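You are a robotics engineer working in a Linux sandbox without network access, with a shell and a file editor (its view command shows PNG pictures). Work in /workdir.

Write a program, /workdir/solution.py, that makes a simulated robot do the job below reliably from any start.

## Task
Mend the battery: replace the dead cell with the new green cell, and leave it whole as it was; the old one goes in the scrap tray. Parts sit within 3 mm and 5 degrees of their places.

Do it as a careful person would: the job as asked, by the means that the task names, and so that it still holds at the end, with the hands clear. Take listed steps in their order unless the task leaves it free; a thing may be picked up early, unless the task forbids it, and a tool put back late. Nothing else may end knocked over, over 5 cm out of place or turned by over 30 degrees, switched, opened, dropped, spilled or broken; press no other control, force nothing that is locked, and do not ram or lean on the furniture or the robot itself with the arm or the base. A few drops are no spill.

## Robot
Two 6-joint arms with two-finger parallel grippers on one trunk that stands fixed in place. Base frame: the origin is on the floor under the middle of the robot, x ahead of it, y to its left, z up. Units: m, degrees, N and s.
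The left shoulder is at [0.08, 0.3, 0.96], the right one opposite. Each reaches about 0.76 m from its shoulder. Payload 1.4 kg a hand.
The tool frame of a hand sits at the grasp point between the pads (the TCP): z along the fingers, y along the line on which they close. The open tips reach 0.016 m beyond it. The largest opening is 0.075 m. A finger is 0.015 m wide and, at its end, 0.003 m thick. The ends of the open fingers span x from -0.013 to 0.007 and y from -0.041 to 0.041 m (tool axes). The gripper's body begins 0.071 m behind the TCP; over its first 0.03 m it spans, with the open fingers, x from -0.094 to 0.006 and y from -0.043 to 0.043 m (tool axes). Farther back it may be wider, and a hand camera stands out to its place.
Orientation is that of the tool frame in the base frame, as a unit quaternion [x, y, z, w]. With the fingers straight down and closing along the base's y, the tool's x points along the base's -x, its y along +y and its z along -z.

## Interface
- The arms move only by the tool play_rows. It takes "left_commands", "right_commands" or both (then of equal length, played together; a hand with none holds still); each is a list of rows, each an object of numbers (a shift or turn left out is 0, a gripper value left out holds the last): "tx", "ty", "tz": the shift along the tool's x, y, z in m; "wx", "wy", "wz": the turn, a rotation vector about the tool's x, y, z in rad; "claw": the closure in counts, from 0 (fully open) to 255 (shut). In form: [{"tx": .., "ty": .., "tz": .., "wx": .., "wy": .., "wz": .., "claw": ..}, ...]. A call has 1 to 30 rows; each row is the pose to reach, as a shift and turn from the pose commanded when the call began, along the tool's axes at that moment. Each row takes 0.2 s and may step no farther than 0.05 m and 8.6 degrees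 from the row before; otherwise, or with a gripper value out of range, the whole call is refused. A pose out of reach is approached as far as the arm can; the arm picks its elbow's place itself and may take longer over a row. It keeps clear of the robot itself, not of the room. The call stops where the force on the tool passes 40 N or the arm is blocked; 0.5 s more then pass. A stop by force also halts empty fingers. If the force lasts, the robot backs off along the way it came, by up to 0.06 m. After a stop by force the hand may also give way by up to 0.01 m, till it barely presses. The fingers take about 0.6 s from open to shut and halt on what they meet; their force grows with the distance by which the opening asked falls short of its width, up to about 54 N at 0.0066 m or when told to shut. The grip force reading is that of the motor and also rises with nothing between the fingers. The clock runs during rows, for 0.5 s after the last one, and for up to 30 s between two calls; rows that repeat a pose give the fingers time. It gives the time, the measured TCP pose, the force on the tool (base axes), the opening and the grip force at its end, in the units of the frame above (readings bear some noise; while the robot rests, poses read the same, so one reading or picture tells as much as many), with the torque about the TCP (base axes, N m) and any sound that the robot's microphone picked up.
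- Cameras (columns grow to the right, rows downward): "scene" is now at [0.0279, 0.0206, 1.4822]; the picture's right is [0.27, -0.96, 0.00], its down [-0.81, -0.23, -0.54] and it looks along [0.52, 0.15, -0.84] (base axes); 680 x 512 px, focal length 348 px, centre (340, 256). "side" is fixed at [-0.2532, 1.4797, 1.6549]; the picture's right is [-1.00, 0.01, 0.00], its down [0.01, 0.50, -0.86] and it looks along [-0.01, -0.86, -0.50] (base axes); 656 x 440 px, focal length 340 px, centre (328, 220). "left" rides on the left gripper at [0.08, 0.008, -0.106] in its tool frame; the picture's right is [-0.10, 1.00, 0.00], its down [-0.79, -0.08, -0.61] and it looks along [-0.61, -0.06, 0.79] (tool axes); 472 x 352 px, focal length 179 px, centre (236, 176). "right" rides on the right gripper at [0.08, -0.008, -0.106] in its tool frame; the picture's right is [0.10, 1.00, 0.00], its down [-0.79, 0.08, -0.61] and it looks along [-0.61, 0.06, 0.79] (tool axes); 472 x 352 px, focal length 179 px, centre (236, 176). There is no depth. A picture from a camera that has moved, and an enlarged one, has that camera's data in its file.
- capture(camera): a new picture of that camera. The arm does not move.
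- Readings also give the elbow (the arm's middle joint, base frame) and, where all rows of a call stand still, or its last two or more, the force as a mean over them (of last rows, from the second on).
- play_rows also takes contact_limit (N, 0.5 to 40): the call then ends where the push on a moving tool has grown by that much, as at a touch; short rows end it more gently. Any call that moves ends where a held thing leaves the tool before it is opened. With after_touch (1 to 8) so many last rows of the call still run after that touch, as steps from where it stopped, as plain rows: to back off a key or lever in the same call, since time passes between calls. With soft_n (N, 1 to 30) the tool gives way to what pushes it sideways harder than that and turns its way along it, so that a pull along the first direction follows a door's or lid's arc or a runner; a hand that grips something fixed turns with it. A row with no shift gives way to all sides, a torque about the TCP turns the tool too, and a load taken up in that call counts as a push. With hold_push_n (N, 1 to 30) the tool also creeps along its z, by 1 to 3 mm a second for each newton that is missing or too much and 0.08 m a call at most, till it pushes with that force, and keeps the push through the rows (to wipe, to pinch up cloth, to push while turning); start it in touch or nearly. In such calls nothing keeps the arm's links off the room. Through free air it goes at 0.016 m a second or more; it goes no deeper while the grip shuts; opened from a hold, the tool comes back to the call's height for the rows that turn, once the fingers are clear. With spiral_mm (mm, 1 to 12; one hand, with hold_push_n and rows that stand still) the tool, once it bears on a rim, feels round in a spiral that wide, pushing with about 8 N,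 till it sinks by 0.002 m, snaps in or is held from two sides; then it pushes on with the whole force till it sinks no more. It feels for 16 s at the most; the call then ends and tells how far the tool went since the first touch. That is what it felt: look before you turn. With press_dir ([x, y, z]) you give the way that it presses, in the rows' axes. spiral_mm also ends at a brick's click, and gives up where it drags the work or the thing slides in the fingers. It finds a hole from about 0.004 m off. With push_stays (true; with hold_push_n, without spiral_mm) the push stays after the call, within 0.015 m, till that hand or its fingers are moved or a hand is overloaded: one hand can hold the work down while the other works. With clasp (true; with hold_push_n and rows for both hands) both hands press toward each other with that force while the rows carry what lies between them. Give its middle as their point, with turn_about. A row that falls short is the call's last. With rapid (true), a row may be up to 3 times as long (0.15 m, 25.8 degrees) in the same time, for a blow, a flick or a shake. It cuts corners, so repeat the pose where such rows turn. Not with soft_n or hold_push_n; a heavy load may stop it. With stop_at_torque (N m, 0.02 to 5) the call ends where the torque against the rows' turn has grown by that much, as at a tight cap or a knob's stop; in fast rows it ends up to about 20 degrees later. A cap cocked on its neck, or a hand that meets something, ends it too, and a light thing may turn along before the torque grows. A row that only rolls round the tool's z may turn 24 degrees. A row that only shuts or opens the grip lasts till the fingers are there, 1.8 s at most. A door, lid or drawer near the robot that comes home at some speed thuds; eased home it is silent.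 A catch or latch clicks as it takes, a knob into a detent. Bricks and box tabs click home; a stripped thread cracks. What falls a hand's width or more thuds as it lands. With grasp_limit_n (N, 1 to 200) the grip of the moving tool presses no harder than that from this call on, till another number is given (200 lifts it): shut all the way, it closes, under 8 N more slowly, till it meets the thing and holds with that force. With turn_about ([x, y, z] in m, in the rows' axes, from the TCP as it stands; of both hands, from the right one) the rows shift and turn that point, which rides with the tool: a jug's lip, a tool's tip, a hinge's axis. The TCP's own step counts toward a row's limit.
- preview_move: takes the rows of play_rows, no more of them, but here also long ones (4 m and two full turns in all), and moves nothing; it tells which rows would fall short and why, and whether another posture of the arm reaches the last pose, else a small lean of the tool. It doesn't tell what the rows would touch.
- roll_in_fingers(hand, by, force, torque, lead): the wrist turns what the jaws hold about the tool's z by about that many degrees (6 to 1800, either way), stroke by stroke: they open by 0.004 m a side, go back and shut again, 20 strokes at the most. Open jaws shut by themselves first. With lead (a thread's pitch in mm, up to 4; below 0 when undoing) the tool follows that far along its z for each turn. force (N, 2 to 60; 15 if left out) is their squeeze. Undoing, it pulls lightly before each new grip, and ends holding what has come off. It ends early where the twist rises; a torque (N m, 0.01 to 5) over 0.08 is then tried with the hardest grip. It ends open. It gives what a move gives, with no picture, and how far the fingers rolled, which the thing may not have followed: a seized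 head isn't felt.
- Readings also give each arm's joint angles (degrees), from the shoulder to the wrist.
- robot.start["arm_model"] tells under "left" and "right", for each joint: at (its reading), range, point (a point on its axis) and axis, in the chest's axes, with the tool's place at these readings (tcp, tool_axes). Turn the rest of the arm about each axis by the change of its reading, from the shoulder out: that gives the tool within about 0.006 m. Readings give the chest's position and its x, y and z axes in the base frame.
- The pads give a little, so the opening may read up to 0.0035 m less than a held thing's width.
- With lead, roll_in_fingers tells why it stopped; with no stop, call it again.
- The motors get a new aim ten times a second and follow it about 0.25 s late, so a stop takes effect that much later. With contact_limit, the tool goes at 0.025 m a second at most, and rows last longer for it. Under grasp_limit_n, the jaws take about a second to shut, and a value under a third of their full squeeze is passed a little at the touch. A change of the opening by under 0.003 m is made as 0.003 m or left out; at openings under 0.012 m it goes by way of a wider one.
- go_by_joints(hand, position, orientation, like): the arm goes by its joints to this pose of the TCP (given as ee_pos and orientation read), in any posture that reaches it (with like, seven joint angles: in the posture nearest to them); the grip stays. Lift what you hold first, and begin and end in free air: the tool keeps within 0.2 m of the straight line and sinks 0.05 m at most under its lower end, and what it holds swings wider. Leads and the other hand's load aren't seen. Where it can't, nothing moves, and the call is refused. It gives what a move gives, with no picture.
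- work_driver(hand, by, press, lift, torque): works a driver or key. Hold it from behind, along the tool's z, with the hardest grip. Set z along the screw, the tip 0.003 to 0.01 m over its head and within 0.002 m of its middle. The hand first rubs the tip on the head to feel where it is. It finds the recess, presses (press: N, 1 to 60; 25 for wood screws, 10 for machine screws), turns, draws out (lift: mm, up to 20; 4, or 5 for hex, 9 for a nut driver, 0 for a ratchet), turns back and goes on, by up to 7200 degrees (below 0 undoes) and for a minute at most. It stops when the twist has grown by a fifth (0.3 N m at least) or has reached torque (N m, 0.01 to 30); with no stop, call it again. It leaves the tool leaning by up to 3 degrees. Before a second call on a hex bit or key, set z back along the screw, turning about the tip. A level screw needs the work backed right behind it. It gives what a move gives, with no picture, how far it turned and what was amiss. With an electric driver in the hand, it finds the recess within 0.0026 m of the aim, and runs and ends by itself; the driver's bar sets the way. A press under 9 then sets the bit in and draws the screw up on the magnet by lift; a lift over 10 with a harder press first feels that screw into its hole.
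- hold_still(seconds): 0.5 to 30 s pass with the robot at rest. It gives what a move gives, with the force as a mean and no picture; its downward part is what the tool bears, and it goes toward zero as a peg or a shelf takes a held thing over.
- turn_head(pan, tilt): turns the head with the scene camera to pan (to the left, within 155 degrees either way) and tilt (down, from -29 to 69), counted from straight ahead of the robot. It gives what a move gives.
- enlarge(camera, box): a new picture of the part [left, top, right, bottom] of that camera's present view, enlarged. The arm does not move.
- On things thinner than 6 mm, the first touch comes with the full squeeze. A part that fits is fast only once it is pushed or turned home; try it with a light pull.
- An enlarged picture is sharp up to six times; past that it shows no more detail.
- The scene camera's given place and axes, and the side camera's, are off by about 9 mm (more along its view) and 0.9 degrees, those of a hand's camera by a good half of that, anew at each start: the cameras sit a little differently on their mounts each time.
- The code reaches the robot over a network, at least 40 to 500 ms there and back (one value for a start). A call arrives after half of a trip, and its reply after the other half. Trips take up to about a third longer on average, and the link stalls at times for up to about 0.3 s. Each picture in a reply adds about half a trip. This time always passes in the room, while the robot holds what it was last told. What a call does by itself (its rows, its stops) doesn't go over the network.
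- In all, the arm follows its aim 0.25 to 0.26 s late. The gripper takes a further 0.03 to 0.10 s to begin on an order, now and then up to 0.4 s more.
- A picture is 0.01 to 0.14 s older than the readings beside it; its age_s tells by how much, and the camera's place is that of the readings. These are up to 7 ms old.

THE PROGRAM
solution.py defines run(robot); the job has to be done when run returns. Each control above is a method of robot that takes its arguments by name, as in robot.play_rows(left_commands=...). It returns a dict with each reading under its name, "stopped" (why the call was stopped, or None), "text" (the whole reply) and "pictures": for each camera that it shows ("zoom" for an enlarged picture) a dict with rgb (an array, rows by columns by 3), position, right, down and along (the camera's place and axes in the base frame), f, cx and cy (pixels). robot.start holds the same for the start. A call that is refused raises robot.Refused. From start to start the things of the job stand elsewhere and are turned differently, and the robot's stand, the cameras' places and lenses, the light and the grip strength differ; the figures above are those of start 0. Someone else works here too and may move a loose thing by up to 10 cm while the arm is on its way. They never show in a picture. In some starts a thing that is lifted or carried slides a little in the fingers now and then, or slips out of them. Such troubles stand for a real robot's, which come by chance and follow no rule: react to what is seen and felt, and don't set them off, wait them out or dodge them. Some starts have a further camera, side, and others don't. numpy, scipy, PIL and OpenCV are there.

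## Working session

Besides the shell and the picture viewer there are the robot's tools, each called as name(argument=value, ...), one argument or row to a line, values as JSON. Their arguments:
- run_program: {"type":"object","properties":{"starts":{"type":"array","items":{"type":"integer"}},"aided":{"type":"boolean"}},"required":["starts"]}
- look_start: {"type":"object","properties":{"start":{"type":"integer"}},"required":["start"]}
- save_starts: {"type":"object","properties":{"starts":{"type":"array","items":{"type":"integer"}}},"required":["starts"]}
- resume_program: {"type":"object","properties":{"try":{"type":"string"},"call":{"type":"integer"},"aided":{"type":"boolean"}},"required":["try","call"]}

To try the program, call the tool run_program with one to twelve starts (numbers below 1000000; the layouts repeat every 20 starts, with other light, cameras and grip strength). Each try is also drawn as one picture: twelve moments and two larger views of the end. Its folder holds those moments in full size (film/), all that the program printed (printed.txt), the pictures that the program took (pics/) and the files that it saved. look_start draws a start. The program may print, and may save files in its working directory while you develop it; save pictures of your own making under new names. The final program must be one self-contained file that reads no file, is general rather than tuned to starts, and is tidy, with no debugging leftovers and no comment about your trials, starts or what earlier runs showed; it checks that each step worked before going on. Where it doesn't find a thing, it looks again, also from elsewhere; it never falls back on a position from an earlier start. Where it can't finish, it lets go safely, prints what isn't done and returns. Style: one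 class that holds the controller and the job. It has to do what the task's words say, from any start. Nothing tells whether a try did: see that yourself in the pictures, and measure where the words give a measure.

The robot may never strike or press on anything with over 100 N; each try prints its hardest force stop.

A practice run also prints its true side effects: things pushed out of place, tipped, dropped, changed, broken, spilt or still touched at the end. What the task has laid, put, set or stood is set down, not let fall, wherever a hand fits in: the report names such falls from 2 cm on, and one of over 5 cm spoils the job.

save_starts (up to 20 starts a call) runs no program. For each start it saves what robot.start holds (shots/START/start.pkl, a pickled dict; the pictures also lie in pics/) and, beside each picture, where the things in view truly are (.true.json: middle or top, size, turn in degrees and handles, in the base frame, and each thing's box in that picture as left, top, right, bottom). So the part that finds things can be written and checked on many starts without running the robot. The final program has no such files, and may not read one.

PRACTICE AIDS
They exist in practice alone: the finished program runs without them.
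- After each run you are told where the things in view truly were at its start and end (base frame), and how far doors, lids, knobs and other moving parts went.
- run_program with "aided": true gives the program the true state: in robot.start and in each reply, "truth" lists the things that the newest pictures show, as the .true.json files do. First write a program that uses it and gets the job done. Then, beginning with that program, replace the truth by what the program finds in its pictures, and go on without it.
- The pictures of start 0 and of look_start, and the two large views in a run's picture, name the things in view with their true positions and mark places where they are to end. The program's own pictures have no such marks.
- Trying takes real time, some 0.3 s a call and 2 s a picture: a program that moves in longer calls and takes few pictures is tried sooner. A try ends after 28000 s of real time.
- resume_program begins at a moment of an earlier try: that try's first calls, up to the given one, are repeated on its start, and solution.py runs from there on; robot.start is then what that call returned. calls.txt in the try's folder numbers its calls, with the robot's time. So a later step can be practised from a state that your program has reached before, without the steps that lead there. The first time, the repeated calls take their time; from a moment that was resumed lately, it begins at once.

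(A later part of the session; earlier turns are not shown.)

```bash
cd /workdir; cat src/b_core.py
```

```text
# ---------------------------------------------------------------- the job

# How far a frame may be from where it is thought to be: three shifts in mm, three turns in degrees.
FIXED = (0.02, 0.02, 0.02, 0.01, 0.01, 0.01)
SEATED = (0.3, 0.3, 0.2, 0.2, 0.1, 0.15)
LYING = (15, 15, 0.2, 0.1, 0.1, 6)
PROPPED = (15, 15, 3, 0.1, 5, 8)
NUDGED = (3, 3, 0, 0, 0, 1.5)
HELD = (4, 1, 3, 2, 5, 1.5)
SLID = (1, 0, 1, 0.2, 1.5, 0.2)
LOOSE = (3, 3, 3, 3, 2, 2)
FALLEN = (8, 8, 5, 8, 5, 8)
SLACK = (1.2, 1.2, 1.2, 0.5, 0.5, 0.5)
PICTURE_BIAS = (0.15, 0.15, 0.15, 0.08, 0.08, 0.08)
# Where the parts sit in the shell, and where the right hand holds it down: on top of the connector.
COVER_SEAT = (0.0, 0.0, 0.008)
STRIP_SEAT = (0.0, -0.0045, 0.0265)
CELL_SEATS = [(x, -0.0045, 0.0172) for x in (-0.07, 0.0, 0.07)]
PRESS_SPOT = (0.137, 0.0, 0.018)
# How the parts are handled. rest: the height of the origin when lying; waist: that of the grasp over the origin;
# pinch: how far past the TCP that point lies; opening and breadth: the fingers' gap before and in the grasp;
# span: how far off its middle it can be held; hover: the height from which it goes straight into its seat;
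# pushes: what to try in turn till it is home; pull: where along it, and at what lean, it comes out of its catches.
FIRM = [dict(force=20), dict(force=25, spiral_mm=4), dict(force=30)]
LIGHT = [dict(force=8, spiral_mm=3)]
COVER = dict(rest=0.0, waist=0.021, pinch=0.004, opening=0.075, breadth=0.05, span=0.06, leans=(0, 10, 20, 30),
             hover=0.009, pushes=FIRM, pull=(0.06, 30))
STRIP = dict(rest=0.0, waist=0.008, pinch=0.011, opening=0.032, breadth=0.0125, span=0.024, leans=(0, 10, 20, 30),
             hover=0.008, pushes=FIRM, pull=(0.015, 18))
CELL = dict(rest=0.00925, waist=0.0, pinch=0.012, opening=0.032, breadth=0.0185, span=0.022,
            leans=(-14, -7, 0, 10, 20, 28, 35), hover=0.016, pushes=LIGHT, pull=None)
TRAY_INSIDE = np.array([0.055, 0.0375])
# The hands' poses out of the way, and the left hand's when it searches the bench.
PARKS = {"left": (np.array([0.22, 0.44, 0.97]), poise(20)), "right": (np.array([0.24, -0.18, 0.96]), poise(10))}
LOOKOUTS = [(np.array([0.3, y, 0.95]), poise(heading)) for y, heading in ((0.2, 70), (0.3, 0), (0.1, -30))]
# Margins round other things in m, and what it costs a hand to come within each.
MARGINS = {0.0: np.inf, 0.004: 10, 0.012: 1, 0.024: 1}
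# Shares of a thing's outline that have to be found for it to count as seen, and as clearly seen.
FAIR_SCORE, GOOD_SCORE = 0.5, 0.65


def variance(spread):
    return np.r_[np.array(spread[:3]) / 1000.0, np.radians(spread[3:])] ** 2


class BatteryMender:
    """The controller and the job. A step that does not work raises RuntimeError."""

    def __init__(self, robot):
        self.robot, self.reading, self.sounds = robot, robot.start, ""
        self.frames, self.things, self.cov = [], [], np.zeros((0, 0))
        self.trunk = SimpleNamespace(p=np.zeros(3), R=np.eye(3), solids=trunk_shape())
        self.clutter, self.bench = np.full(MAP.shape[:2], TALLEST), np.ones(MAP.shape[:2], bool)
        self.neck = self.add(None, FIXED)
        self.cameras = {"scene": self.add(self.neck, (7, 7, 9, 0.7, 0.7, 0.7))}
        self.lenses = dict(robot.start["pictures"])
        self.gains = dict.fromkeys(self.lenses, np.ones(3))
        self.neck.at, self.neck.axes = self.camera_pose(self.lenses["scene"])
        self.left, self.right = self.arms = [self.add_arm(hand) for hand in ("left", "right")]
        self.shell = self.add_thing("battery", shell_shape(), rest=0.0)
        self.cover = self.add_thing("cover", cover_shape(), COVER_SEAT, **COVER)
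        self.strip = self.add_thing("clamp strip", strip_shape(), STRIP_SEAT, **STRIP)
        self.cells = [self.add_thing("cell", cell_shape(GREEN), seat, **CELL) for seat in CELL_SEATS]
        self.new_cell = self.add_thing("new cell", cell_shape(GREEN), **CELL)
        self.tray = self.add_thing("scrap tray", tray_shape(), rest=0.0)
        self.dead_cell = self.home = None
        self.least_score, self.failed = FAIR_SCORE, []
        self.note(robot.start)

    # ------------------------------------------------------------ what is known, and how well

    def add(self, parent, spread, solids=(), at=(0, 0, 0), axes=np.eye(3), chain=None):
        """A new frame, whose place in its parent's axes (with a chain: whose joints' errors) the filter estimates."""
        first = len(self.cov)
        frame = SimpleNamespace(slot=slice(first, first + 6), parent=parent, at=np.array(at, float), axes=axes,
                                solids=list(solids), chain=chain, errors=np.zeros(6))
        self.frames.append(frame)
        self.cov = np.pad(self.cov, (0, 6))
        self.cov[frame.slot, frame.slot] = np.diag(np.radians(spread) ** 2 if chain else variance(spread))
        return frame

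    def add_thing(self, name, solids, seat=None, **handling):
        """A thing that lies somewhere on the bench, or a part that sits in its seat in the shell."""
        thing = self.add(self.shell, SEATED, solids, seat) if seat else self.add(None, LYING, solids)
        vars(thing).update(handling, name=name, known=bool(seat), seen=bool(seat), fast=bool(seat),
                           seat=(thing.at, thing.axes))
        self.things.append(thing)
        return thing

    def add_arm(self, hand):
        chain = chain_of(self.reading["arm_model"][hand], np.array(self.reading["chest position"]))
        base = self.add(None, (4, 4, 4, 0.01, 0.01, 0.01))
        joints = self.add(base, (0.6, 0.6, 0.7, 2.5, 2.5, 2.5), chain=chain)
        tool = self.add(joints, SLACK, hand_shape())
        fingers = self.add(tool, FIXED)
        (p, R), (eye, axes) = self.tool_reading(hand), self.camera_pose(self.lenses[hand])
        mount = (eye - p) @ R, R.T @ axes
        self.cameras[hand] = self.add(tool, (4.5, 4.5, 4.5, 0.45, 0.45, 0.45), (), *mount)
        return SimpleNamespace(hand=hand, chain=chain, base=base, joints=joints, tool=tool, fingers=fingers, p=p, R=R,
                               mount=mount, aligned=False, grasp=None)

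    @staticmethod
    def camera_pose(picture):
        return np.array(picture["position"]), turn(turn_of(np.stack([picture[k] for k in ("right", "down", "along")], 1)))

    def tool_reading(self, hand):
        return np.array(self.reading[hand + "_ee_pos"]), Rot.from_quat(self.reading[hand + "_orientation"]).as_matrix()

    def note(self, reply):
        """Takes in a call's readings. What was learnt about an arm's slack fades as the arm moves."""
        self.reading = {**self.reading, **reply}
        self.sounds += str(reply.get("heard") or "")
        for arm in self.arms:
            p, R = self.tool_reading(arm.hand)
            keep = np.exp(-np.linalg.norm(p - arm.p) / 0.15 - np.linalg.norm(turn_of(R @ arm.R.T)))
            slot, arm.p, arm.R = arm.tool.slot, p, R
            arm.tool.at, arm.tool.axes = keep * arm.tool.at, turn(keep * turn_of(arm.tool.axes))
            self.cov[slot] *= keep
            self.cov[:, slot] *= keep
            self.cov[slot, slot] += np.diag(variance(SLACK)) * (1 - keep ** 2)
            seed = np.radians(self.reading[arm.hand + "_joint angles"])[arm.chain.used]
            arm.joints.angles = inverse(arm.chain, p, R, seed)[0]
            arm.width = self.reading[arm.hand + "_width"]
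            arm.fingers.solids = finger_shape(arm.width)
        self.update()
        return reply

    def update(self):
        """Works out each frame's pose in the base frame (p, R), and how the filter's state moves it (J)."""
        world = SimpleNamespace(p=np.zeros(3), R=np.eye(3), J=np.zeros((6, len(self.cov))))
        for frame in sorted(self.frames, key=lambda f: len(self.lineage(f))):
            parent = frame.parent or world
            frame.J = parent.J.copy()
            if frame.chain:
                frame.at, frame.axes, points, axes = forward(frame.chain, frame.angles + frame.errors)
                frame.J[:, frame.slot] = twist_of(parent) @ np.c_[np.cross(points, axes), axes].T
            frame.p, frame.R = parent.p + parent.R @ frame.at, parent.R @ frame.axes
            if not frame.chain:
                frame.J[:, frame.slot] = twist_of(frame)

    def lineage(self, frame):
        return [frame] + self.lineage(frame.parent) if frame else []

    def parts_of(self, thing):
        """The thing and all that sits in it."""
        return [thing] + [part for part in self.things if part.parent is thing]

    def whole_of(self, thing):
        return self.shell if thing.parent is self.shell else thing

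    def holder_of(self, thing):
        return next((arm for arm in self.arms if thing.parent is arm.tool), None)

    def load_of(self, arm):
        return next((thing for thing in self.things if thing.parent is arm.tool), None)

    def battery_lies_flat(self):
        return self.shell.parent is None and self.shell.p[2] < TABLE_Z + 0.004

    def seat_of(self, part, above=0.0):
        return self.shell.p + self.shell.R @ part.seat[0] + above * UP, self.shell.R @ part.seat[1]

    def off_seat(self, part):
        """How far each end of a part is from its place, in the shell's axes."""
        (p, R), ends = self.seat_of(part), np.outer([-1, 1], [points_of(part.solids)[:, 0].max(), 0, 0])
        return (part.p - p + ends @ (part.R - R).T) @ self.shell.R

    def put(self, thing, parent, p, R, spread):
        """Gives a thing a new parent and a new pose in the base frame, and forgets what was known of the old one."""
        thing.parent = parent
        thing.at, thing.axes = ((p - parent.p) @ parent.R, parent.R.T @ R) if parent else (p, R)
        self.cov[thing.slot] = self.cov[:, thing.slot] = 0
        self.cov[thing.slot, thing.slot] = np.diag(variance(spread))
        self.update()

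    def lay(self, thing, p, yaw):
        """Takes a thing to lie there on the bench; a cell may be propped on something low."""
        self.put(thing, None, np.r_[p[:2], TABLE_Z + thing.rest], about_z(yaw), PROPPED if thing.rest else LYING)

    def loosen(self, thing, spread, times=1):
        """Allows for a thing having moved by about so much."""
        self.cov[thing.slot, thing.slot] += np.diag(variance(spread)) * times ** 2

    def nudge(self, change):
        for frame in self.frames:
            own = change[frame.slot]
            if frame.chain:
                frame.errors = frame.errors + own
            else:
                frame.at, frame.axes = frame.at + frame.axes @ own[:3], frame.axes @ turn(own[3:])
        self.update()

    def snapshot(self):
        return self.cov.copy(), [dict(vars(frame)) for frame in self.frames]

    def restore(self, snapshot):
        self.cov = snapshot[0].copy()
        for frame, state in zip(self.frames, snapshot[1]):
            vars(frame).update(state)

    # ------------------------------------------------------------ seeing

    def known_things(self):
        return [thing for thing in self.things if thing.known and self.whole_of(thing).known]

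    def scene(self):
        return self.known_things() + [self.trunk] + [part for arm in self.arms for part in
                                                     [arm.tool, arm.fingers] + limbs_of(arm.chain, arm.joints.angles)]

    def shoot(self, camera, points=None):
        """A view from that camera, enlarged round these points if any are given."""
        lens, frame = self.lenses[camera], self.cameras[camera]
        size = np.array(lens["rgb"].shape[1::-1], float)
        if points is None:
            picture = self.note(self.robot.capture(camera=camera))["pictures"][camera]
        else:
            whole = SimpleNamespace(camera=frame, f=lens["f"], centre=np.array([lens["cx"], lens["cy"]]))
            pixels = np.clip(project(whole, points), 0, size)
            pad = 0.04 * lens["f"] / np.linalg.norm(np.mean(points, 0) - frame.p)
            half = size * np.clip(((np.ptp(pixels, axis=0) + pad) / size).max(), 1 / 6, 1) / 2
            middle = np.clip((pixels.min(0) + pixels.max(0)) / 2, half, size - half)
            corners = np.r_[middle - half, middle + half].round().astype(int).tolist()
            picture = self.note(self.robot.enlarge(camera=camera, box=corners))["pictures"]["zoom"]
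        eye, axes = self.camera_pose(picture)
        if camera == "scene":
            self.neck.at, self.neck.axes = eye, axes
            self.update()
        else:
            at, mounted = getattr(self, camera).mount
            R = axes @ mounted.T
            self.note({camera + "_ee_pos": eye - R @ at, camera + "_orientation": Rot.from_matrix(R).as_quat()})
        gain = bench_gain(picture["rgb"])
        self.gains[camera] = self.gains[camera] if gain is None else gain
        rgb = (picture["rgb"] * self.gains[camera]).astype(np.float32)
        return SimpleNamespace(rgb=rgb, camera=frame, f=picture["f"], size=np.array(rgb.shape[1::-1]),
                               centre=np.array([picture["cx"], picture["cy"]]) - 0.5)

    def fit(self, views, things, reach, guess=None):
        """Corrects the filter till the things' outlines lie on the edges in the views, looking that far in m for them.

        A guess is a change of the state from which to begin. Returns the edges, each point marked as found or not.
        """
        stiffness, moved = np.linalg.inv(self.cov), np.zeros(len(self.cov)) if guess is None else guess.copy()
        self.nudge(moved)
        bodies = [body for body in self.things if body in things or body.parent in things]
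        for distance in (reach, reach / 2, max(reach / 4, 0.002)):
            scene = self.scene()
            edges = [expected_edge(view, body, scene, self.bench) for view in views
                     for body in bodies + [arm.fingers for arm in self.arms if arm.tool is view.camera.parent]]
            edges = [find_edge(edge, distance) for edge in edges if len(edge.pixel)]
            for softness in (0.6, 0.35, 0.2, 0.1):
                matrix, pull = stiffness.copy(), stiffness @ moved
                for edge in edges:
                    error, noise, rows = misfit(edge)
                    weight = edge.good / noise ** 2 / (1 + (error / np.maximum(softness * edge.reach, 0.6 * noise)) ** 2) ** 2
                    firm = rows.T @ (rows * weight[:, None])
                    ease = np.linalg.inv(np.eye(6) + firm * variance(PICTURE_BIAS))
                    link = np.linalg.solve(twist_of(edge.body), edge.body.J - edge.view.camera.J)
                    matrix += link.T @ ease @ firm @ link
                    pull += link.T @ ease @ rows.T @ (weight * error)
                change = -np.linalg.solve(matrix, pull)
                self.nudge(change)
                moved += change
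        self.cov = np.linalg.inv((matrix + matrix.T) / 2)
        for edge in edges:
            error, noise, rows = misfit(edge)
            edge.good &= np.abs(error) < 2 * noise
            edge.across = np.abs(rows[:, 0]) > np.abs(rows[:, 1])
            edge.telling = edge.good | ~edge.doubtful
        return edges

    def score(self, thing, edges, trust=0):
        """The share of a thing's expected outline that was found; the edges that run across it count for half.

        So many points are taken on trust, which lets a thing pass that is hidden.
        """
        counts = np.zeros((2, 2))
        for edge in edges:
            if edge.body in self.parts_of(thing):
                np.add.at(counts, (edge.across.astype(int), edge.good.astype(int)), edge.telling)
        return np.sqrt(np.prod((counts[:, 1] + [0, 1] + trust) / (counts.sum(1) + [1, 2] + trust)))

    def views_of(self, things, arm=None):
        return [self.shoot("scene", corners_of(things))] + ([self.shoot(arm.hand)] if arm else [])

    def missing_in(self, views, things, untouched=None):
        """Fits the things in the views, and returns those that do not show where they should."""
        before, fits = self.snapshot(), []
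        for reach, doubt, favour in ((0.004, 1, 0.04), (0.012, 3, 0.0)):
            for thing in things:
                spread = SLID if self.holder_of(thing) else FIXED if thing.parent or thing is untouched else NUDGED
                self.loosen(thing, spread, doubt)
            edges = self.fit(views, things, reach)
            fits.append((favour, np.array([self.score(thing, edges, trust=3) for thing in things]), self.snapshot()))
            self.restore(before)
        _, scores, state = max(fits, key=lambda fit: fit[0] + np.log(fit[1]).sum())
        missing = [thing for thing, score in zip(things, scores) if score < self.least_score]
        if not missing:
            self.restore(state)
            return []
        rest = [thing for thing in things if thing not in missing]
        return missing + (self.missing_in(views, rest, untouched) if rest else [])

    @staticmethod
    def report(missing):
        for thing in missing:
            thing.known = False
        if missing:
            raise RuntimeError(f"the {missing[0].name} is not where it should be")

    def look(self, things, arm=None, untouched=None):
        """Fits the things in new pictures from the head and that arm's hand, and checks that they are there."""
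        views = self.views_of(things, arm)
        self.report(self.missing_in(views, things, untouched))
        return views

    def look_round(self, arm=None):
        """Checks that nobody has moved what lies on the bench, and fits what the hand holds as well as it shows."""
        things = [thing for thing in self.known_things() if thing.parent is not self.shell]
        self.report([thing for thing in self.missing_in(self.views_of(things, arm), things) if not self.holder_of(thing)])

    def align_eye(self, arm, thing):
        """The first look of a hand's camera, when the arm may still be degrees off: the thing is searched for."""
        view, yaw = self.shoot(arm.hand), yaw_of(thing.R)
        _, middle, seen = match_on_bench(view, self.parts_of(thing), [arm.tool, arm.fingers], thing.p, 0.055,
                                         yaw + np.arange(-12, 13, 3))[0]
        link = np.linalg.solve(twist_of(thing), thing.J - view.camera.J)[[0, 1, 5]]
        off = np.r_[((middle - thing.p) @ thing.R)[:2], np.radians(seen - yaw)]
        before, fits = self.snapshot(), []
        guess = self.cov @ link.T @ np.linalg.solve(link @ self.cov @ link.T, off)
        for share, reach in product((1, 0), (0.012, 0.025)):
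            fits.append((self.score(thing, self.fit([view], [thing], reach, share * guess)), self.snapshot()))
            self.restore(before)
        score, state = max(fits, key=lambda fit: fit[0])
        self.report([thing] if score < self.least_score else [])
        self.restore(state)
        arm.aligned = True

    def search(self, thing, camera, centre, radius, least=FAIR_SCORE):
        """Looks for a thing within a radius round a spot on the bench, and tells whether it was found.

        One that has gone astray may have come to lie with an end on something.
        """
        thing.known, stances = False, [(FIXED, 0.08)] + [(PROPPED, 0.0)] * thing.seen
        view = self.shoot(camera, bench_grid(centre, radius, radius, TABLE_Z).reshape(-1, 3) if camera == "scene" else None)
        length, breadth = points_of(thing.solids).max(0)[:2]
        span = 90 if thing in (self.cover, self.strip, self.tray) else 180
        yaws = yaw_of(thing.R) + np.arange(-span, span, min(np.degrees(breadth / length), 10))
        others = [body for body in self.scene() if body is not self.tray or thing is not self.dead_cell]
        guesses = match_on_bench(view, self.parts_of(thing), others, centre, radius, yaws)
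        before, tried, found = self.snapshot(), [], []
        for match, p, yaw in guesses:
            if match < max(0.4, guesses[0][0] - 0.15) or len(tried) == 4:
                break
            if all(np.linalg.norm(p - q) > 0.02 or abs(wrap(yaw - other)) > 30 for q, other in tried):
                tried.append((p, yaw))
                self.lay(thing, p, yaw)
                thing.known = thing.seen = True
                close, guess = self.shoot(camera, corners_of([thing])), self.snapshot()
                for spread, favour in stances:
                    self.loosen(thing, spread)
                    score = self.score(thing, self.fit([close], [thing], 0.012))
                    if score > least:
                        found.append((match + score + favour, self.snapshot()))
                    self.restore(guess)
                self.restore(before)
        if found:
            self.restore(max(found, key=lambda entry: entry[0])[1])
        return thing.known

    def search_shell(self, part, arm):
        """Looks for a part that may have fallen on the shell: in its seat, tipped off it, or below where it was last."""
        if part in (self.shell, self.tray) or np.linalg.norm((part.p - self.shell.p)[:2]) > 0.13:
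            return False
        views, before, found = self.views_of([self.shell, part], arm), self.snapshot(), []
        (p, R), roll = self.seat_of(part), 0 if part.rest else 0.35
        tipped = [(p + self.shell.R @ (0, 0.014 * side, 0.008), R @ turn((-roll * side, 0, 0))) for side in (-1, 1)]
        for pose in [(p, R)] + tipped + [(np.r_[part.p[:2], p[2] + above], part.R) for above in (0.002, 0.016)]:
            self.put(part, self.shell, *pose, FALLEN)
            part.known = True
            found.append((self.score(part, self.fit(views, [self.shell], 0.012)), self.snapshot()))
            self.restore(before)
        score, state = max(found, key=lambda entry: entry[0])
        if score > GOOD_SCORE:
            self.restore(state)
            if abs(part.at[1]) > 0.03:
                self.put(part, None, part.p, part.R, FALLEN)
        return part.known

    def find(self, thing):
        """Searches for a thing: round its last place, then all over the bench with the arms away, then from elsewhere."""
        near = [arm for arm in self.arms if arm.aligned and not self.parked(arm)]
        if thing.seen and (self.search_shell(thing, near[0] if near else None) or any(
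                self.search(thing, camera, thing.p, 0.13, GOOD_SCORE) for camera in ["scene"] + [arm.hand for arm in near])):
            return
        self.park(*self.arms)
        if self.search(thing, "scene", MAP.mean((0, 1)), 0.33):
            return
        for p, R in LOOKOUTS:
            self.travel(self.left, p, R)
            if self.search(thing, "left", p - 0.06 * R[:, 0], 0.2) or self.search(thing, "scene", MAP.mean((0, 1)), 0.45):
                return
        raise RuntimeError(f"the {thing.name} cannot be found")

    def sort_cells(self, views):
        """Tells the dead cell from the green ones by its colour, and which way each cell's red band points."""
        ring = [(y, z) for y in (-0.005, 0, 0.005) for z in (-0.002, 0.005)]

        def share(cell, along, colour):
            points, shares = cell.p + np.array([(x, *rest) for x in along for rest in ring]) @ cell.R.T, []
            for view in views:
                pixels = project(view, points)
                met = cast(view.camera.p, unit(points - view.camera.p), self.scene())[1]
                shares += list(likeness(sample(view.rgb, pixels))[inside(view, pixels) & np.isin(met, (GREEN, RED, BROWN)), colour])
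            return np.mean(shares) if shares else 0.5

        greens = np.array([share(cell, np.linspace(-0.018, 0.018, 9), GREEN) for cell in self.cells])
        if greens.min() > 0.4 * np.median(greens):
            raise RuntimeError("no cell looks dead")
        for cell in self.cells:
            if share(cell, [-0.029, -0.027, -0.025], RED) > share(cell, [0.025, 0.027, 0.029], RED) + 0.3:
                cell.seat = (cell.seat[0], cell.seat[1] @ about_z(180))
                self.put(cell, self.shell, *self.seat_of(cell), SEATED)
        self.dead_cell = self.cells[np.argmin(greens)]
        self.dead_cell.name, self.dead_cell.solids = "dead cell", cell_shape(BROWN)
        self.new_cell.seat = self.dead_cell.seat
```

```bash
cd /workdir; cat src/c_plan.py
```

```text
    # ------------------------------------------------------------ planning

    def chart(self, view):
        """Lowers the map of clutter wherever this view shows free space."""
        self.clutter = np.minimum(self.clutter, clutter_in(view, self.known_things(), self.trunk))
        if self.bench_top().any():
            self.bench = shadow_of(MAP[self.bench_top()])

    def bench_top(self):
        """The part of the map where the bench is seen to be free of clutter, specks left out."""
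        return widen(widen(self.clutter > 0, 2) == 0, 2) > 0

    def heights(self, without=()):
        """How high everything but these things stands on the map; between the robot and the bench lies nothing."""
        heights = self.clutter.copy()
        heights[shadow_of(np.vstack([MAP[self.bench], corners_of([self.trunk])])) & ~self.bench] = 0
        standing = [thing for thing in self.things if self.whole_of(thing).seen
                    and not (thing in without or thing.parent in without or self.holder_of(self.whole_of(thing)))]
        for body in standing + [self.trunk]:
            for solid in body.solids:
                corners = body.p + solid.corners @ body.R.T
                heights = np.maximum(heights, shadow_of(corners) * (corners[:, 2].max() - TABLE_Z))
        return heights

    def maps(self, without):
        """The heights, widened by each of the margins; fingertips may brush the bare bench."""
        heights = self.heights(without)
        return [widen(np.where(heights > 0, heights, -0.004), margin / MAP_STEP) for margin in MARGINS]

    def spots_for(self, thing, gap, yaws=range(-180, 180, 15), spacing=4):
        """Poses for a thing on free bench, at least this gap all round. Roomy ones with a short, low way cost least."""
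        heights = self.heights([thing])
        room = MAP_STEP * distance_transform_edt(self.bench_top() & (heights == 0))
        low, high = points_of(thing.solids).min(0), points_of(thing.solids).max(0)
        middles = MAP[::spacing, ::spacing][room[::spacing, ::spacing] > high[1] + gap] + thing.rest * UP
        p, R = np.repeat(middles, len(yaws), 0), np.tile(about_z(np.array(yaws)), (len(middles), 1, 1))
        spine, swing = np.linspace(low[0] + 0.6 * high[1], high[0] - 0.6 * high[1], 15), wrap(yaw_of(R) - yaw_of(thing.R))

        def under(share):
            along = about_z(yaw_of(thing.R) + share * swing)[:, None, :, 0]
            return map_index((thing.p + share * (p - thing.p))[:, None] + spine[:, None] * along)

        spare, heights = room[under(1)].min(1) - high[1], widen(heights, (high[1] + 0.015) / MAP_STEP)
        hurdle = np.max([heights[under(share)].max(1) for share in np.arange(0.15, 1, 0.15)], 0)
        cost = (np.linalg.norm(p - thing.p, axis=1) / 0.1 + np.abs(swing) / 60 + np.maximum(hurdle - 0.04, 0) / 0.02
                + (np.maximum((0.032 if thing is self.shell else 0.045) - spare, 0) / 0.015) ** 2)
        return SimpleNamespace(p=p[spare > gap], R=R[spare > gap], cost=cost[spare > gap])

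    def spots_in_tray(self, cell):
        """Poses for a cell on the tray's floor, level or with one end a little raised."""
        x, y, yaw, tilt = np.array(list(product(np.linspace(-0.03, 0.03, 5), (-0.012, 0, 0.012), range(0, 360, 15),
                                                (0, -12, 12)))).T
        R = Rot.from_euler("ZY", np.c_[yaw, tilt], degrees=True).as_matrix()
        corners = points_of(cell.solids) @ np.swapaxes(R, 1, 2)
        p = np.c_[x, y, 0.004 - corners[..., 2].min(1)]
        spare = (TRAY_INSIDE - np.abs(p[:, None] + corners)[..., :2]).min((1, 2))
        cost = np.abs(tilt) / 12 + (np.maximum(0.015 - spare, 0) / 0.008) ** 2
        fits = spare > 0.005
        return SimpleNamespace(p=self.tray.p + p[fits] @ self.tray.R.T, R=self.tray.R @ R[fits], cost=cost[fits])

    def in_tray(self, cell):
        return cell.parent is None and (np.abs((cell.p - self.tray.p) @ self.tray.R) < np.r_[TRAY_INSIDE, 0.022]).all()

    def grasp_on(self, part, arm, along=0.0, lean=20, heading=0, side=0, origin=(0, 0, 0)):
        """A way to hold a part: the tool's pose in its axes, or in the shell's if it sits at that origin.

        A rough grasp (by the ends, off the middle or aslant) will do for moving the part but not for fitting it.
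        A part with flat sides turns square to slanting fingers as they shut, which makes another grasp of it.
        """
        axes, endwise = poise(heading, lean, side), heading % 180 == 90
        squared = self.grasp_on(part, arm, along, lean, heading, 0, origin) if side and not part.rest else None
        opening, breadth = (0.075, np.ptp(points_of(part.solids)[:, 0])) if endwise else (part.opening, part.breadth)
        at, rough = (along, 0, part.waist) - part.pinch * axes[:, 2], endwise or along != 0 or side != 0
        at[2] = max(at[2], 0.001 - part.rest - (hand_cloud(opening) @ axes[2]).min())
        return SimpleNamespace(arm=arm, at=origin + at, axes=axes, opening=opening, breadth=breadth, rough=rough,
                               squared=squared, name=(part.name, arm.hand, along, lean, heading, side),
                               cost=(lean / 20 - 1) ** 2 + 0.5 * (arm.hand == "right") + 3 * rough + abs(side) / 13)

    def grasps_on(self, thing):
        """All ways to hold a thing. The battery is held by the outermost part that is fast in it."""
        if thing is self.shell:
            handles = [part for part in (self.cover, self.strip) if part.fast][:1]
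            return [self.grasp_on(part, self.left, 0, lean, heading, side, part.seat[0]) for part in handles
                    for lean, heading, side in product((10, 20, 30), (0, 180), (0, -6, 6))]
        ways, leans = [*product([0], thing.leans, (0, 180))], (-14, 0, 20, 35)
        if thing.parent is None:
            ways += [way for way in product((0, -thing.span, thing.span), leans, (0, 180), (0, -13, 13)) if way[0] or way[3]]
            ways += [*product([0], leans, (-90, 90))] if thing.rest else []
        return [self.grasp_on(thing, arm, *way) for arm in self.arms for way in ways]

    def press_grasp(self):
        """The right hand's pose in the shell's axes as its shut fingertips hold the connector down."""
        axes = poise(90, 20, 22)
        return SimpleNamespace(arm=self.right, at=PRESS_SPOT - 0.016 * axes[:, 2], axes=axes, opening=0.0, cost=0.0)

    def toil(self, grasp, p, R, maps):
        """The cost of a grasp at each of these poses of the thing: it grows near joint limits and other things."""
        arm, p, R = grasp.arm, p + R @ grasp.at, R @ grasp.axes
        cost = np.full(len(p), np.inf)
        near = np.flatnonzero(np.linalg.norm(p - 0.19 * R[..., 2] - arm.chain.points[1], axis=1) < 0.62)
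        hits = headroom(maps, arm.chain, hand_cloud(grasp.opening), p[near], R[near]) < 0
        near, tight = near[~hits[0]], np.where(hits.T, list(MARGINS.values()), 0).sum(1)[~hits[0]]
        if len(near):
            angles, short = self.angles_for(arm, p[near], R[near])
            room = np.degrees(np.minimum(angles - arm.chain.limits[0], arm.chain.limits[1] - angles)).min(1)
            cost[near] = np.where((short < 0.001) & (room > 4), tight + (np.maximum(25 - room, 0) / 11) ** 2, np.inf)
        return cost

    def work_cost(self, p, R):
        """The cost of all the work on the battery at each of these poses of it."""
        duties = [self.press_grasp()]
        duties += [self.grasp_on(part, self.left, *part.pull, origin=part.seat[0]) for part in (self.cover, self.strip) if part.fast]
        duties += [self.grasp_on(part, self.left, origin=part.seat[0]) for part in (self.cover, self.cells[0], self.cells[-1])]
        maps, cost = self.maps([self.shell]), np.zeros(len(p))
        for duty in duties:
            open_ = np.isfinite(cost)
            cost[open_] += self.toil(duty, p[open_], R[open_], maps) * (1.5 if duty.arm is self.right else 0.5)
        return cost

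    def parking_cost(self, p, R):
        """The cost of laying the next part aside, were the battery at this pose."""
        part, before = self.cover if self.cover.fast else self.strip, self.snapshot()
        self.put(self.shell, None, p, R, LYING)
        spots = self.spots_for(part, 0.01)
        some, grasp = np.argsort(spots.cost)[::1 + len(spots.p) // 600], self.grasp_on(part, self.left, *part.pull)
        cost = spots.cost[some] + self.toil(grasp, spots.p[some], spots.R[some], self.maps([part]))
        self.restore(before)
        return 0.6 * cost.min(initial=np.inf)

    def work_spots(self):
        """Some well spread poses for the battery where both hands can work on it."""
        spots = self.spots_for(self.shell, 0.007, yaw_of(self.shell.R) + np.arange(-70, 71, 10), 3)
        cost, best = spots.cost + self.work_cost(spots.p, spots.R), []
        for i in np.argsort(cost)[:np.isfinite(cost).sum()]:
            if len(best) < 16 and all(np.linalg.norm(spots.p[i] - spots.p[j]) > 0.04 for j in best):
                best.append(i)
        return SimpleNamespace(p=spots.p[best], R=spots.R[best],
                               cost=cost[best] + [self.parking_cost(spots.p[i], spots.R[i]) for i in best])

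    def grasp_costs(self, thing, grasps, without=()):
        """What it costs to take a thing in each of these grasps, where it is now. One that has failed costs more."""
        maps = self.maps([self.whole_of(thing), *without])
        return np.array([grasp.cost + self.failed.count(grasp.name) + self.toil(grasp, thing.p[None], thing.R[None], maps)[0]
                         for grasp in grasps])

    def plan(self, thing, goals, seating):
        """The best grasp for taking a thing to one of the goals, which may be its seat: (grasp, p, R, True).

        Where no grasp suits both ends, the pose is a stop on the bench, from where another one does: (..., False).
        """
        arm, grasps = self.holder_of(thing), self.grasps_on(thing)
        there = self.maps([thing, self.shell] if seating else [thing])
        if arm:
            grasps = [SimpleNamespace(**{**vars(arm.grasp), "at": -thing.at @ thing.axes, "axes": thing.axes.T})] + grasps
            first = np.r_[0.0, np.full(len(grasps) - 1, np.inf)]
        else:
            first = self.grasp_costs(thing, grasps)
        if not np.isfinite(first).any() or not len(goals.p):
            raise RuntimeError(f"there is no room to move the {thing.name}")
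        worthy = [i for i, grasp in enumerate(grasps) if not grasp.rough or first[i] < first.min() + 1]
        grasps, first = [grasps[i] for i in worthy], first[worthy]
        holds, regrip = [grasp.squared or grasp for grasp in grasps], thing is not self.shell
        last = np.array([np.full(len(goals.p), np.inf) if seating and hold.rough or np.isinf(cost) and not regrip
                         else goals.cost + self.toil(hold, goals.p, goals.R, there) for hold, cost in zip(holds, first)])
        total = first[:, None] + last
        if regrip and total.min() > first.min() + 6:
            stops, there = self.spots_for(thing, 0.018, range(-180, 180, 30), 9), self.maps([thing])
            stay = np.array([self.toil(hold, stops.p, stops.R, there) for hold in holds])
            onward = stay + np.array([hold.cost for hold in holds])[:, None] + last.min(1, keepdims=True)
            detour = 4 + first[:, None] + stay + 0.4 * stops.cost + onward.min(0)
            if detour.min(initial=np.inf) < total.min():
                best, stop = np.unravel_index(np.argmin(detour), detour.shape)
                return grasps[best], stops.p[stop], stops.R[stop], False
        if not np.isfinite(total.min()):
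            raise RuntimeError(f"no hand can take the {thing.name} where it has to go")
        best, goal = np.unravel_index(np.argmin(total), total.shape)
        return grasps[best], goals.p[goal], goals.R[goal], True

    def way_to(self, arm, p, R):
        """The poses through which to take the tool and its load to this one: up, across and down.

        The way across may bend, and the turn may come early or late. A load is kept low, and over the bench.
        """
        cloud, load, start = hand_cloud(arm.width), self.load_of(arm), arm.tool.p
        for part in self.parts_of(load) if load else []:
            cloud = np.vstack([cloud, (part.p + cloud_of(part.solids, 0.015) @ part.R.T - start) @ arm.tool.R])
        swing = self.angles_for(arm, p, R)[0] - arm.joints.angles
        axes = forward(arm.chain, arm.joints.angles + arm.joints.errors + np.linspace(0, 1, 41)[:, None] * swing)[1]
        levels = np.arange(min(start[2], p[2], 0.97), 0.975, 0.008)

        def above(point, axes_there):
            points = np.c_[np.tile(point[:2], (len(levels), 1)), np.maximum(levels, point[2])]
            reached = self.angles_for(arm, points, np.tile(axes_there, (len(levels), 1, 1)))[1] < 0.003
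            return points[np.maximum.accumulate(np.arange(len(levels)) * reached)]

        def legs(*corners):
            return np.concatenate([np.linspace(*corners[:2], 21), np.linspace(*corners[1:], 21)[1:]])

        a, b, maps, ways = above(start, arm.tool.R), above(p, R), self.maps([])[1:3], []
        bends = sorted(product(np.arange(-3, 4) * 0.06, repeat=2), key=np.linalg.norm)
        for bend, turned in product(bends, (20, 4, 36)):
            cost = levels * (2 if load else 0.5) + np.linalg.norm(bend) / 2 + abs(turned - 20) / 1000
            if ways and min(way[0] for way in ways) < cost[0] - 0.02:
                break
            middle = np.c_[(a + b)[:, :2] / 2 + bend, np.maximum((a + b)[:, 2] / 2, levels)]
            points, turns = legs(a, middle, b), axes[legs(0, turned, 40).round().astype(int)]
            close, wide = headroom(maps, arm.chain, cloud, points[:, 0] * (1, 1, 0), turns)
            room = np.r_[close[:3], wide[3:-3], close[-3:]][:, None] + points[..., 2]
            cost += 20 * np.maximum(0.016 - room, 0).sum(0) + 0.3 * bool(load and not self.bench[map_index(middle[0])])
            if not ways or cost.min() < min(way[0] for way in ways):
                cost += 1000 * self.angles_for(arm, middle, np.tile(axes[turned], (len(a), 1, 1)))[1]
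                ways.append((cost.min(), cost.argmin(), middle[cost.argmin()], turned))
        _, i, middle, turned = min(ways, key=lambda way: way[0])
        poses = [(a[i], arm.tool.R, a[i] - start), (middle, axes[turned], np.r_[middle - (a[i] + b[i]) / 2, turned - 20]),
                 (b[i], R, b[i] - p)]
        return [(point, axes_there) for point, axes_there, aside in poses if np.linalg.norm(aside) > 0.003] + [(p, R)]
```

```bash
cd /workdir; ls runs/032_start85 | head -20; grep -n -v "fit " runs/032_start85/log.txt | cut -c1-220 | head -120
```

```text
calls.txt
film
film.png
fit001.pkl
fit001_0.jpg
fit002.pkl
fit002_0.jpg
fit003.pkl
fit003_0.jpg
fit004.pkl
fit004_0.jpg
fit005.pkl
fit005_0.jpg
fit006.pkl
fit006_0.jpg
fit007.pkl
fit007_0.jpg
fit007_1.jpg
fit008.pkl
fit008_0.jpg
1:[1 0.0] survey
2:[2 1.5]        play left 4 [] p [251.3 375.7 996.1] F [0.5, -0.2, 0.3] w 0.075
3:[3 3.2]        play left 5 [] p [220.2 440.3 970.3] F [-0.6, 0.7, 0.1] w 0.075
4:[4 4.1]        play right 1 [] p [273.5 -28.3 972.5] F [-1.8, -1.4, -0.7] w 0.075
5:[5 5.6]        play right 4 [] p [ 255.2 -104.1  973.4] F [1.1, 1.5, 0.0] w 0.075
6:[6 7.0]        play right 4 [] p [ 241.3 -180.3  972.6] F [0.5, 0.5, -0.3] w 0.075
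7:[7 7.9]        play right 1 [] p [ 240.3 -180.3  960.1] F [1.3, -0.2, 0.2] w 0.075
8:[7 7.9] find battery
9:[9 7.9]   fit1 r12 battery:0.98(281/282,72/73)
10:[10 7.9]   fit2 r12 battery:0.76(235/274,37/61)
11:[11 10.0]        play left 1 [] p [220.1 440.4 973.4] F [-0.4, -0.1, -0.6] w 0.075
12:[12 12.2]        play left 8 [] p [327.7 341.2 974.2] F [-1.9, -0.2, -0.5] w 0.075
13:[13 14.2]        play left 6 [] p [434.4 244.3 974.6] F [-2.5, 0.1, -0.4] w 0.075
14:[14 15.8]        play left 5 [] p [435.9 245.4 871. ] F [0.7, -0.7, 1.1] w 0.075
15:[16 15.8]   fit3 r12 battery:0.97(92/92,16/16)
16:[16 15.8]   fit4 r25 battery:0.97(92/92,16/16)
17:[16 15.8]   fit5 r12 battery:0.97(92/92,16/16)
18:[16 15.8]   fit6 r25 battery:0.97(93/93,16/16)
19:[19 15.8]   fit7 r4 battery:0.98(346/350,87/88)
20:[19 15.8]   fit8 r12 battery:0.98(347/350,87/88)
21:[19 15.8] find scrap tray
22:[20 19.4]        play left 4 [] p [439.4 244.2 964.8] F [-0.5, 0.1, -0.6] w 0.075
23:[21 23.0]        play left 14 [] p [148.8 161.6 971.6] F [0.3, -0.8, 0.9] w 0.075
24:[22 28.2]        play left 23 [] p [217.1 440.5 970.6] F [-0.8, -1.3, -0.9] w 0.075
25:[24 28.2]   fit9 r12 scrap tray:0.91(90/99,38/38)
26:[25 28.2]   fit10 r12 scrap tray:0.39(38/107,21/55)
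27:[26 28.2]   fit11 r12 scrap tray:0.23(15/87,8/35)
28:[27 28.2]   fit12 r12 scrap tray:0.40(39/105,21/53)
29:[27 28.2] find new cell
30:[29 28.2]   fit13 r12 new cell:0.80(114/144,61/82)
31:[32 28.2] == step done True
32:[32 28.2]    state [('battery', [488.2, 235.7, 740.0], -51.7), ('new cell', [346.7, 167.0, 748.3], -139.7), ('scrap tray', [653.4, 56.4, 740.0], 14.7)]
33:[32 28.2] == step done True
34:[32 28.2]    state [('battery', [488.2, 235.7, 740.0], -51.7), ('new cell', [346.7, 167.0, 748.3], -139.7), ('scrap tray', [653.4, 56.4, 740.0], 14.7)]
35:[32 28.2] bring_battery
36:[32 28.2] plan battery left lean 20   -> [502. 118. 740.] -72 tilt 0 True 0.1s
37:[32 28.2] clasp battery ('cover', 'left', 0, 20, 0, 0)
38:[33 35.5]        play left 2 [] p [218.5 441.  970.5] F [0.6, -1.1, -0.1] w 0.075
39:[34 38.5]        play left 12 [] p [351.7 338.6 913.7] F [1.4, 0.1, -0.3] w 0.075
40:[35 40.8]        play left 8 [] p [487.4 235.8 859.1] F [-3.0, 0.3, 0.1] w 0.075
41:[36 41.9]        play left 2 [] p [488.4 236.7 833.6] F [-0.4, 0.5, 1.7] w 0.075
42:[39 41.9]   fit14 r4 battery:0.95(339/354,71/75)
43:[39 41.9]   fit15 r12 battery:0.95(339/354,71/75)
44:[40 43.9]        play left 2 [] p [487.  237.4 795. ] F [-0.3, 0.3, 0.8] w 0.075
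45:[43 43.9]   fit16 r4 battery:0.92(317/338,71/78)
46:[43 43.9]   fit17 r12 battery:0.92(317/338,71/78)
47:[44 46.1]        play left 3 [] p [486.6 236.7 771.8] F [-0.9, 0.5, 1.0] w 0.075
48:[45 47.9]        play left 2 [] p [486.7 236.2 771.8] F [-3.0, 0.6, 0.1] w 0.0492
49:[46 50.1]        play left 8 [] p [483.6 237.1 788.9] F [-0.1, 0.2, -4.5] w 0.0492
50:[49 50.1]   fit18 r4 battery:0.89(232/271,55/57) new cell:0.77(119/155,61/85) scrap tray:0.95(77/80,28/28)
51:[49 50.1]   fit19 r12 battery:0.89(232/271,55/57) new cell:0.78(121/155,60/85) scrap tray:0.89(71/80,28/28)
52:[49 50.1]      in hand battery [ 0.7 -0.   0.5] [-0.22  0.04 -0.05]
53:[49 50.1] plan battery left lean 20   -> [502. 118. 740.] -72 tilt 0 True 0.0s
54:[49 50.1] set_down battery
55:[50 53.1]        play left 4 [] p [493.7 240.2 792.9] F [-1.9, -0.4, -2.8] w 0.0492
56:[51 55.2]        play left 5 [] p [503.2 120.6 796.6] F [-1.3, 2.2, 0.3] w 0.049
57:[54 55.2]   fit20 r4 battery:0.04(2/263,1/58) new cell:0.75(96/131,54/81) scrap tray:0.77(40/54,14/16)
58:[54 55.2]   fit21 r12 battery:0.21(170/281,0/64) new cell:0.75(96/131,54/81) scrap tray:0.75(44/58,13/19)
59:[54 55.2]   fit22 r4 new cell:0.75(96/131,54/81) scrap tray:0.78(40/53,14/16)
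60:[54 55.2]   fit23 r12 new cell:0.75(96/131,54/81) scrap tray:0.79(42/54,12/14)
61:[54 55.2]    MISSING ['battery']
62:[54 55.2]      in hand battery [ 0.7 -0.   0.5] [-0.17 -0.01 -0.06]
63:[55 58.2]        play left 3 [] p [502.  121.1 792.7] F [-1.4, 3.9, 25.7] w 0.049
64:[56 58.2]    !! stopped in row 6 (left hand): the force on the tool passed its limit at 44 N (the readings are from after the stop); the commanded pose is now the measured one None
65:[56 60.1]        play left 6 [] p [502.6 120.8 790.5] F [-1.9, 2.0, 15.4] w 0.0492
66:[56 60.1] FAIL in set_down the left arm was stopped: stopped in row 6 (left hand): the force on the tool passed its limit at 44 N (the readings are from after the stop); the commanded pose is now the measured one
67:[56 60.1] FAIL in bring_battery the left arm was stopped: stopped in row 6 (left hand): the force on the tool passed its limit at 44 N (the readings are from after the stop); the commanded pose is now the measured one
68:[56 60.1] RECOVER
69:[57 61.1]        play left 2 [] p [502.8 120.8 790.6] F [-2.2, 1.9, 15.7] w 0.0492
70:[58 62.6]        play left 4 [] p [497.1 121.9 816.4] F [1.1, -0.6, -4.2] w 0.0492
71:[58 62.6]    state [('battery', [496.9, 120.8, 784.2], -71.3), ('new cell', [346.5, 167.2, 750.4], -139.9), ('scrap tray', [652.7, 56.0, 740.0], 14.7)]
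72:[58 62.6] bring_battery
73:[58 62.6] plan battery left lean 20   -> [502. 118. 740.] -71 tilt 0 True 0.0s
74:[58 62.6] set_down battery
75:[59 64.6]        play left 1 [] p [501.2 119.5 795.7] F [-0.1, 0.6, -2.8] w 0.0492
76:[62 64.6]   fit24 r4 battery:0.04(3/263,1/58) new cell:0.76(98/131,56/81) scrap tray:0.80(42/55,13/14)
77:[62 64.6]   fit25 r12 battery:0.21(172/287,0/64) new cell:0.74(95/131,55/81) scrap tray:0.71(44/61,13/21)
78:[62 64.6]   fit26 r4 new cell:0.78(100/131,58/81) scrap tray:0.79(42/55,15/17)
79:[62 64.6]   fit27 r12 new cell:0.75(96/131,55/81) scrap tray:0.79(42/55,14/16)
80:[62 64.6]    MISSING ['battery']
81:[62 64.6]      in hand battery [0.7 0.  0.5] [-0.12 -0.03 -0.07]
82:[63 67.4]        play left 3 [] p [501.3 120.8 790.2] F [-1.9, 1.6, 17.2] w 0.0492
83:[64 69.2]        play left 6 [] p [496.8 120.6 780.5] F [-9.0, 5.7, 37.7] w 0.0492
84:[65 69.2]    !! stopped in row 2 (left hand): the force on the tool passed its limit at 42 N (the readings are from after the stop); the commanded pose is now the measured one None
85:[65 70.2]        play left 4 [] p [500.7 119.2 789.9] F [-1.7, 0.3, 16.9] w 0.0492
86:[65 70.2] FAIL in set_down the left arm was stopped: stopped in row 2 (left hand): the force on the tool passed its limit at 42 N (the readings are from after the stop); the commanded pose is now the measured one
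87:[65 70.2] FAIL in bring_battery the left arm was stopped: stopped in row 2 (left hand): the force on the tool passed its limit at 42 N (the readings are from after the stop); the commanded pose is now the measured one
88:[65 70.2] RECOVER
89:[66 71.2]        play left 2 [] p [500.8 119.2 790. ] F [-0.8, 0.9, 15.4] w 0.0492
90:[67 72.7]        play left 4 [] p [495.4 121.  815.6] F [0.5, 0.0, -3.7] w 0.0492
91:[67 72.7]    state [('battery', [495.0, 119.5, 783.3], -71.4), ('new cell', [345.9, 167.1, 750.6], -139.9), ('scrap tray', [652.0, 55.9, 740.0], 14.7)]
92:[67 72.7] bring_battery
93:[67 72.7] plan battery left lean 20   -> [502. 118. 740.] -71 tilt 0 True 0.0s
94:[67 72.7] set_down battery
95:[68 74.8]        play left 1 [] p [500.8 119.7 795.5] F [-2.5, 0.7, -2.9] w 0.0492
96:[71 74.8]   fit28 r4 battery:0.04(2/265,1/59) new cell:0.77(99/131,58/81) scrap tray:0.81(44/55,14/16)
97:[71 74.8]   fit29 r12 battery:0.21(170/286,0/64) new cell:0.76(98/131,56/81) scrap tray:0.69(44/63,14/23)
98:[71 74.8]   fit30 r4 new cell:0.77(99/131,58/81) scrap tray:0.83(44/54,13/14)
99:[71 74.8]   fit31 r12 new cell:0.76(98/131,56/81) scrap tray:0.82(44/54,14/16)
100:[71 74.8]    MISSING ['battery']
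101:[71 74.8]      in hand battery [0.6 0.  0.5] [-0.1  -0.04 -0.08]
102:[72 77.7]        play left 3 [] p [501.4 119.4 790.5] F [-1.7, 1.1, 14.0] w 0.0492
103:[73 79.6]        play left 6 [] p [496.9 120.7 780.7] F [-4.9, 5.5, 37.7] w 0.0492
104:[74 79.6]    !! stopped in row 2 (left hand): the force on the tool passed its limit at 43 N (the readings are from after the stop); the commanded pose is now the measured one None
105:[74 80.6]        play left 4 [] p [500.8 119.  789.9] F [-1.0, 0.1, 17.3] w 0.0492
106:[74 80.6] FAIL in set_down the left arm was stopped: stopped in row 2 (left hand): the force on the tool passed its limit at 43 N (the readings are from after the stop); the commanded pose is now the measured one
107:[74 80.6] FAIL in bring_battery the left arm was stopped: stopped in row 2 (left hand): the force on the tool passed its limit at 43 N (the readings are from after the stop); the commanded pose is now the measured on
108:[74 80.6] RECOVER
109:[75 81.6]        play left 2 [] p [500.9 119.  789.9] F [-1.4, 1.6, 15.6] w 0.0492
110:[76 83.1]        play left 4 [] p [495.8 120.1 815.6] F [0.2, 1.3, -3.5] w 0.0492
111:[76 83.1]    state [('battery', [495.3, 118.5, 783.4], -71.5), ('new cell', [345.7, 167.0, 750.6], -140.0), ('scrap tray', [651.9, 55.9, 740.0], 14.7)]
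112:[76 83.1] bring_battery
113:[76 83.1] plan battery left lean 20   -> [502. 118. 740.] -72 tilt 0 True 0.0s
114:[76 83.1] set_down battery
115:[77 84.9]        play left 1 [] p [501.2 121.  796.6] F [0.1, 0.6, -2.2] w 0.0492
116:[80 84.9]   fit32 r4 battery:0.04(3/265,1/59) new cell:0.76(98/131,56/79) scrap tray:0.82(44/55,13/14)
117:[80 84.9]   fit33 r12 battery:0.21(164/282,0/64) new cell:0.77(100/131,56/79) scrap tray:0.78(46/59,15/20)
118:[80 84.9]   fit34 r4 new cell:0.76(98/131,56/79) scrap tray:0.81(44/55,13/15)
119:[80 84.9]   fit35 r12 new cell:0.77(100/131,56/79) scrap tray:0.82(44/55,13/14)
120:[80 84.9]    MISSING ['battery']
```

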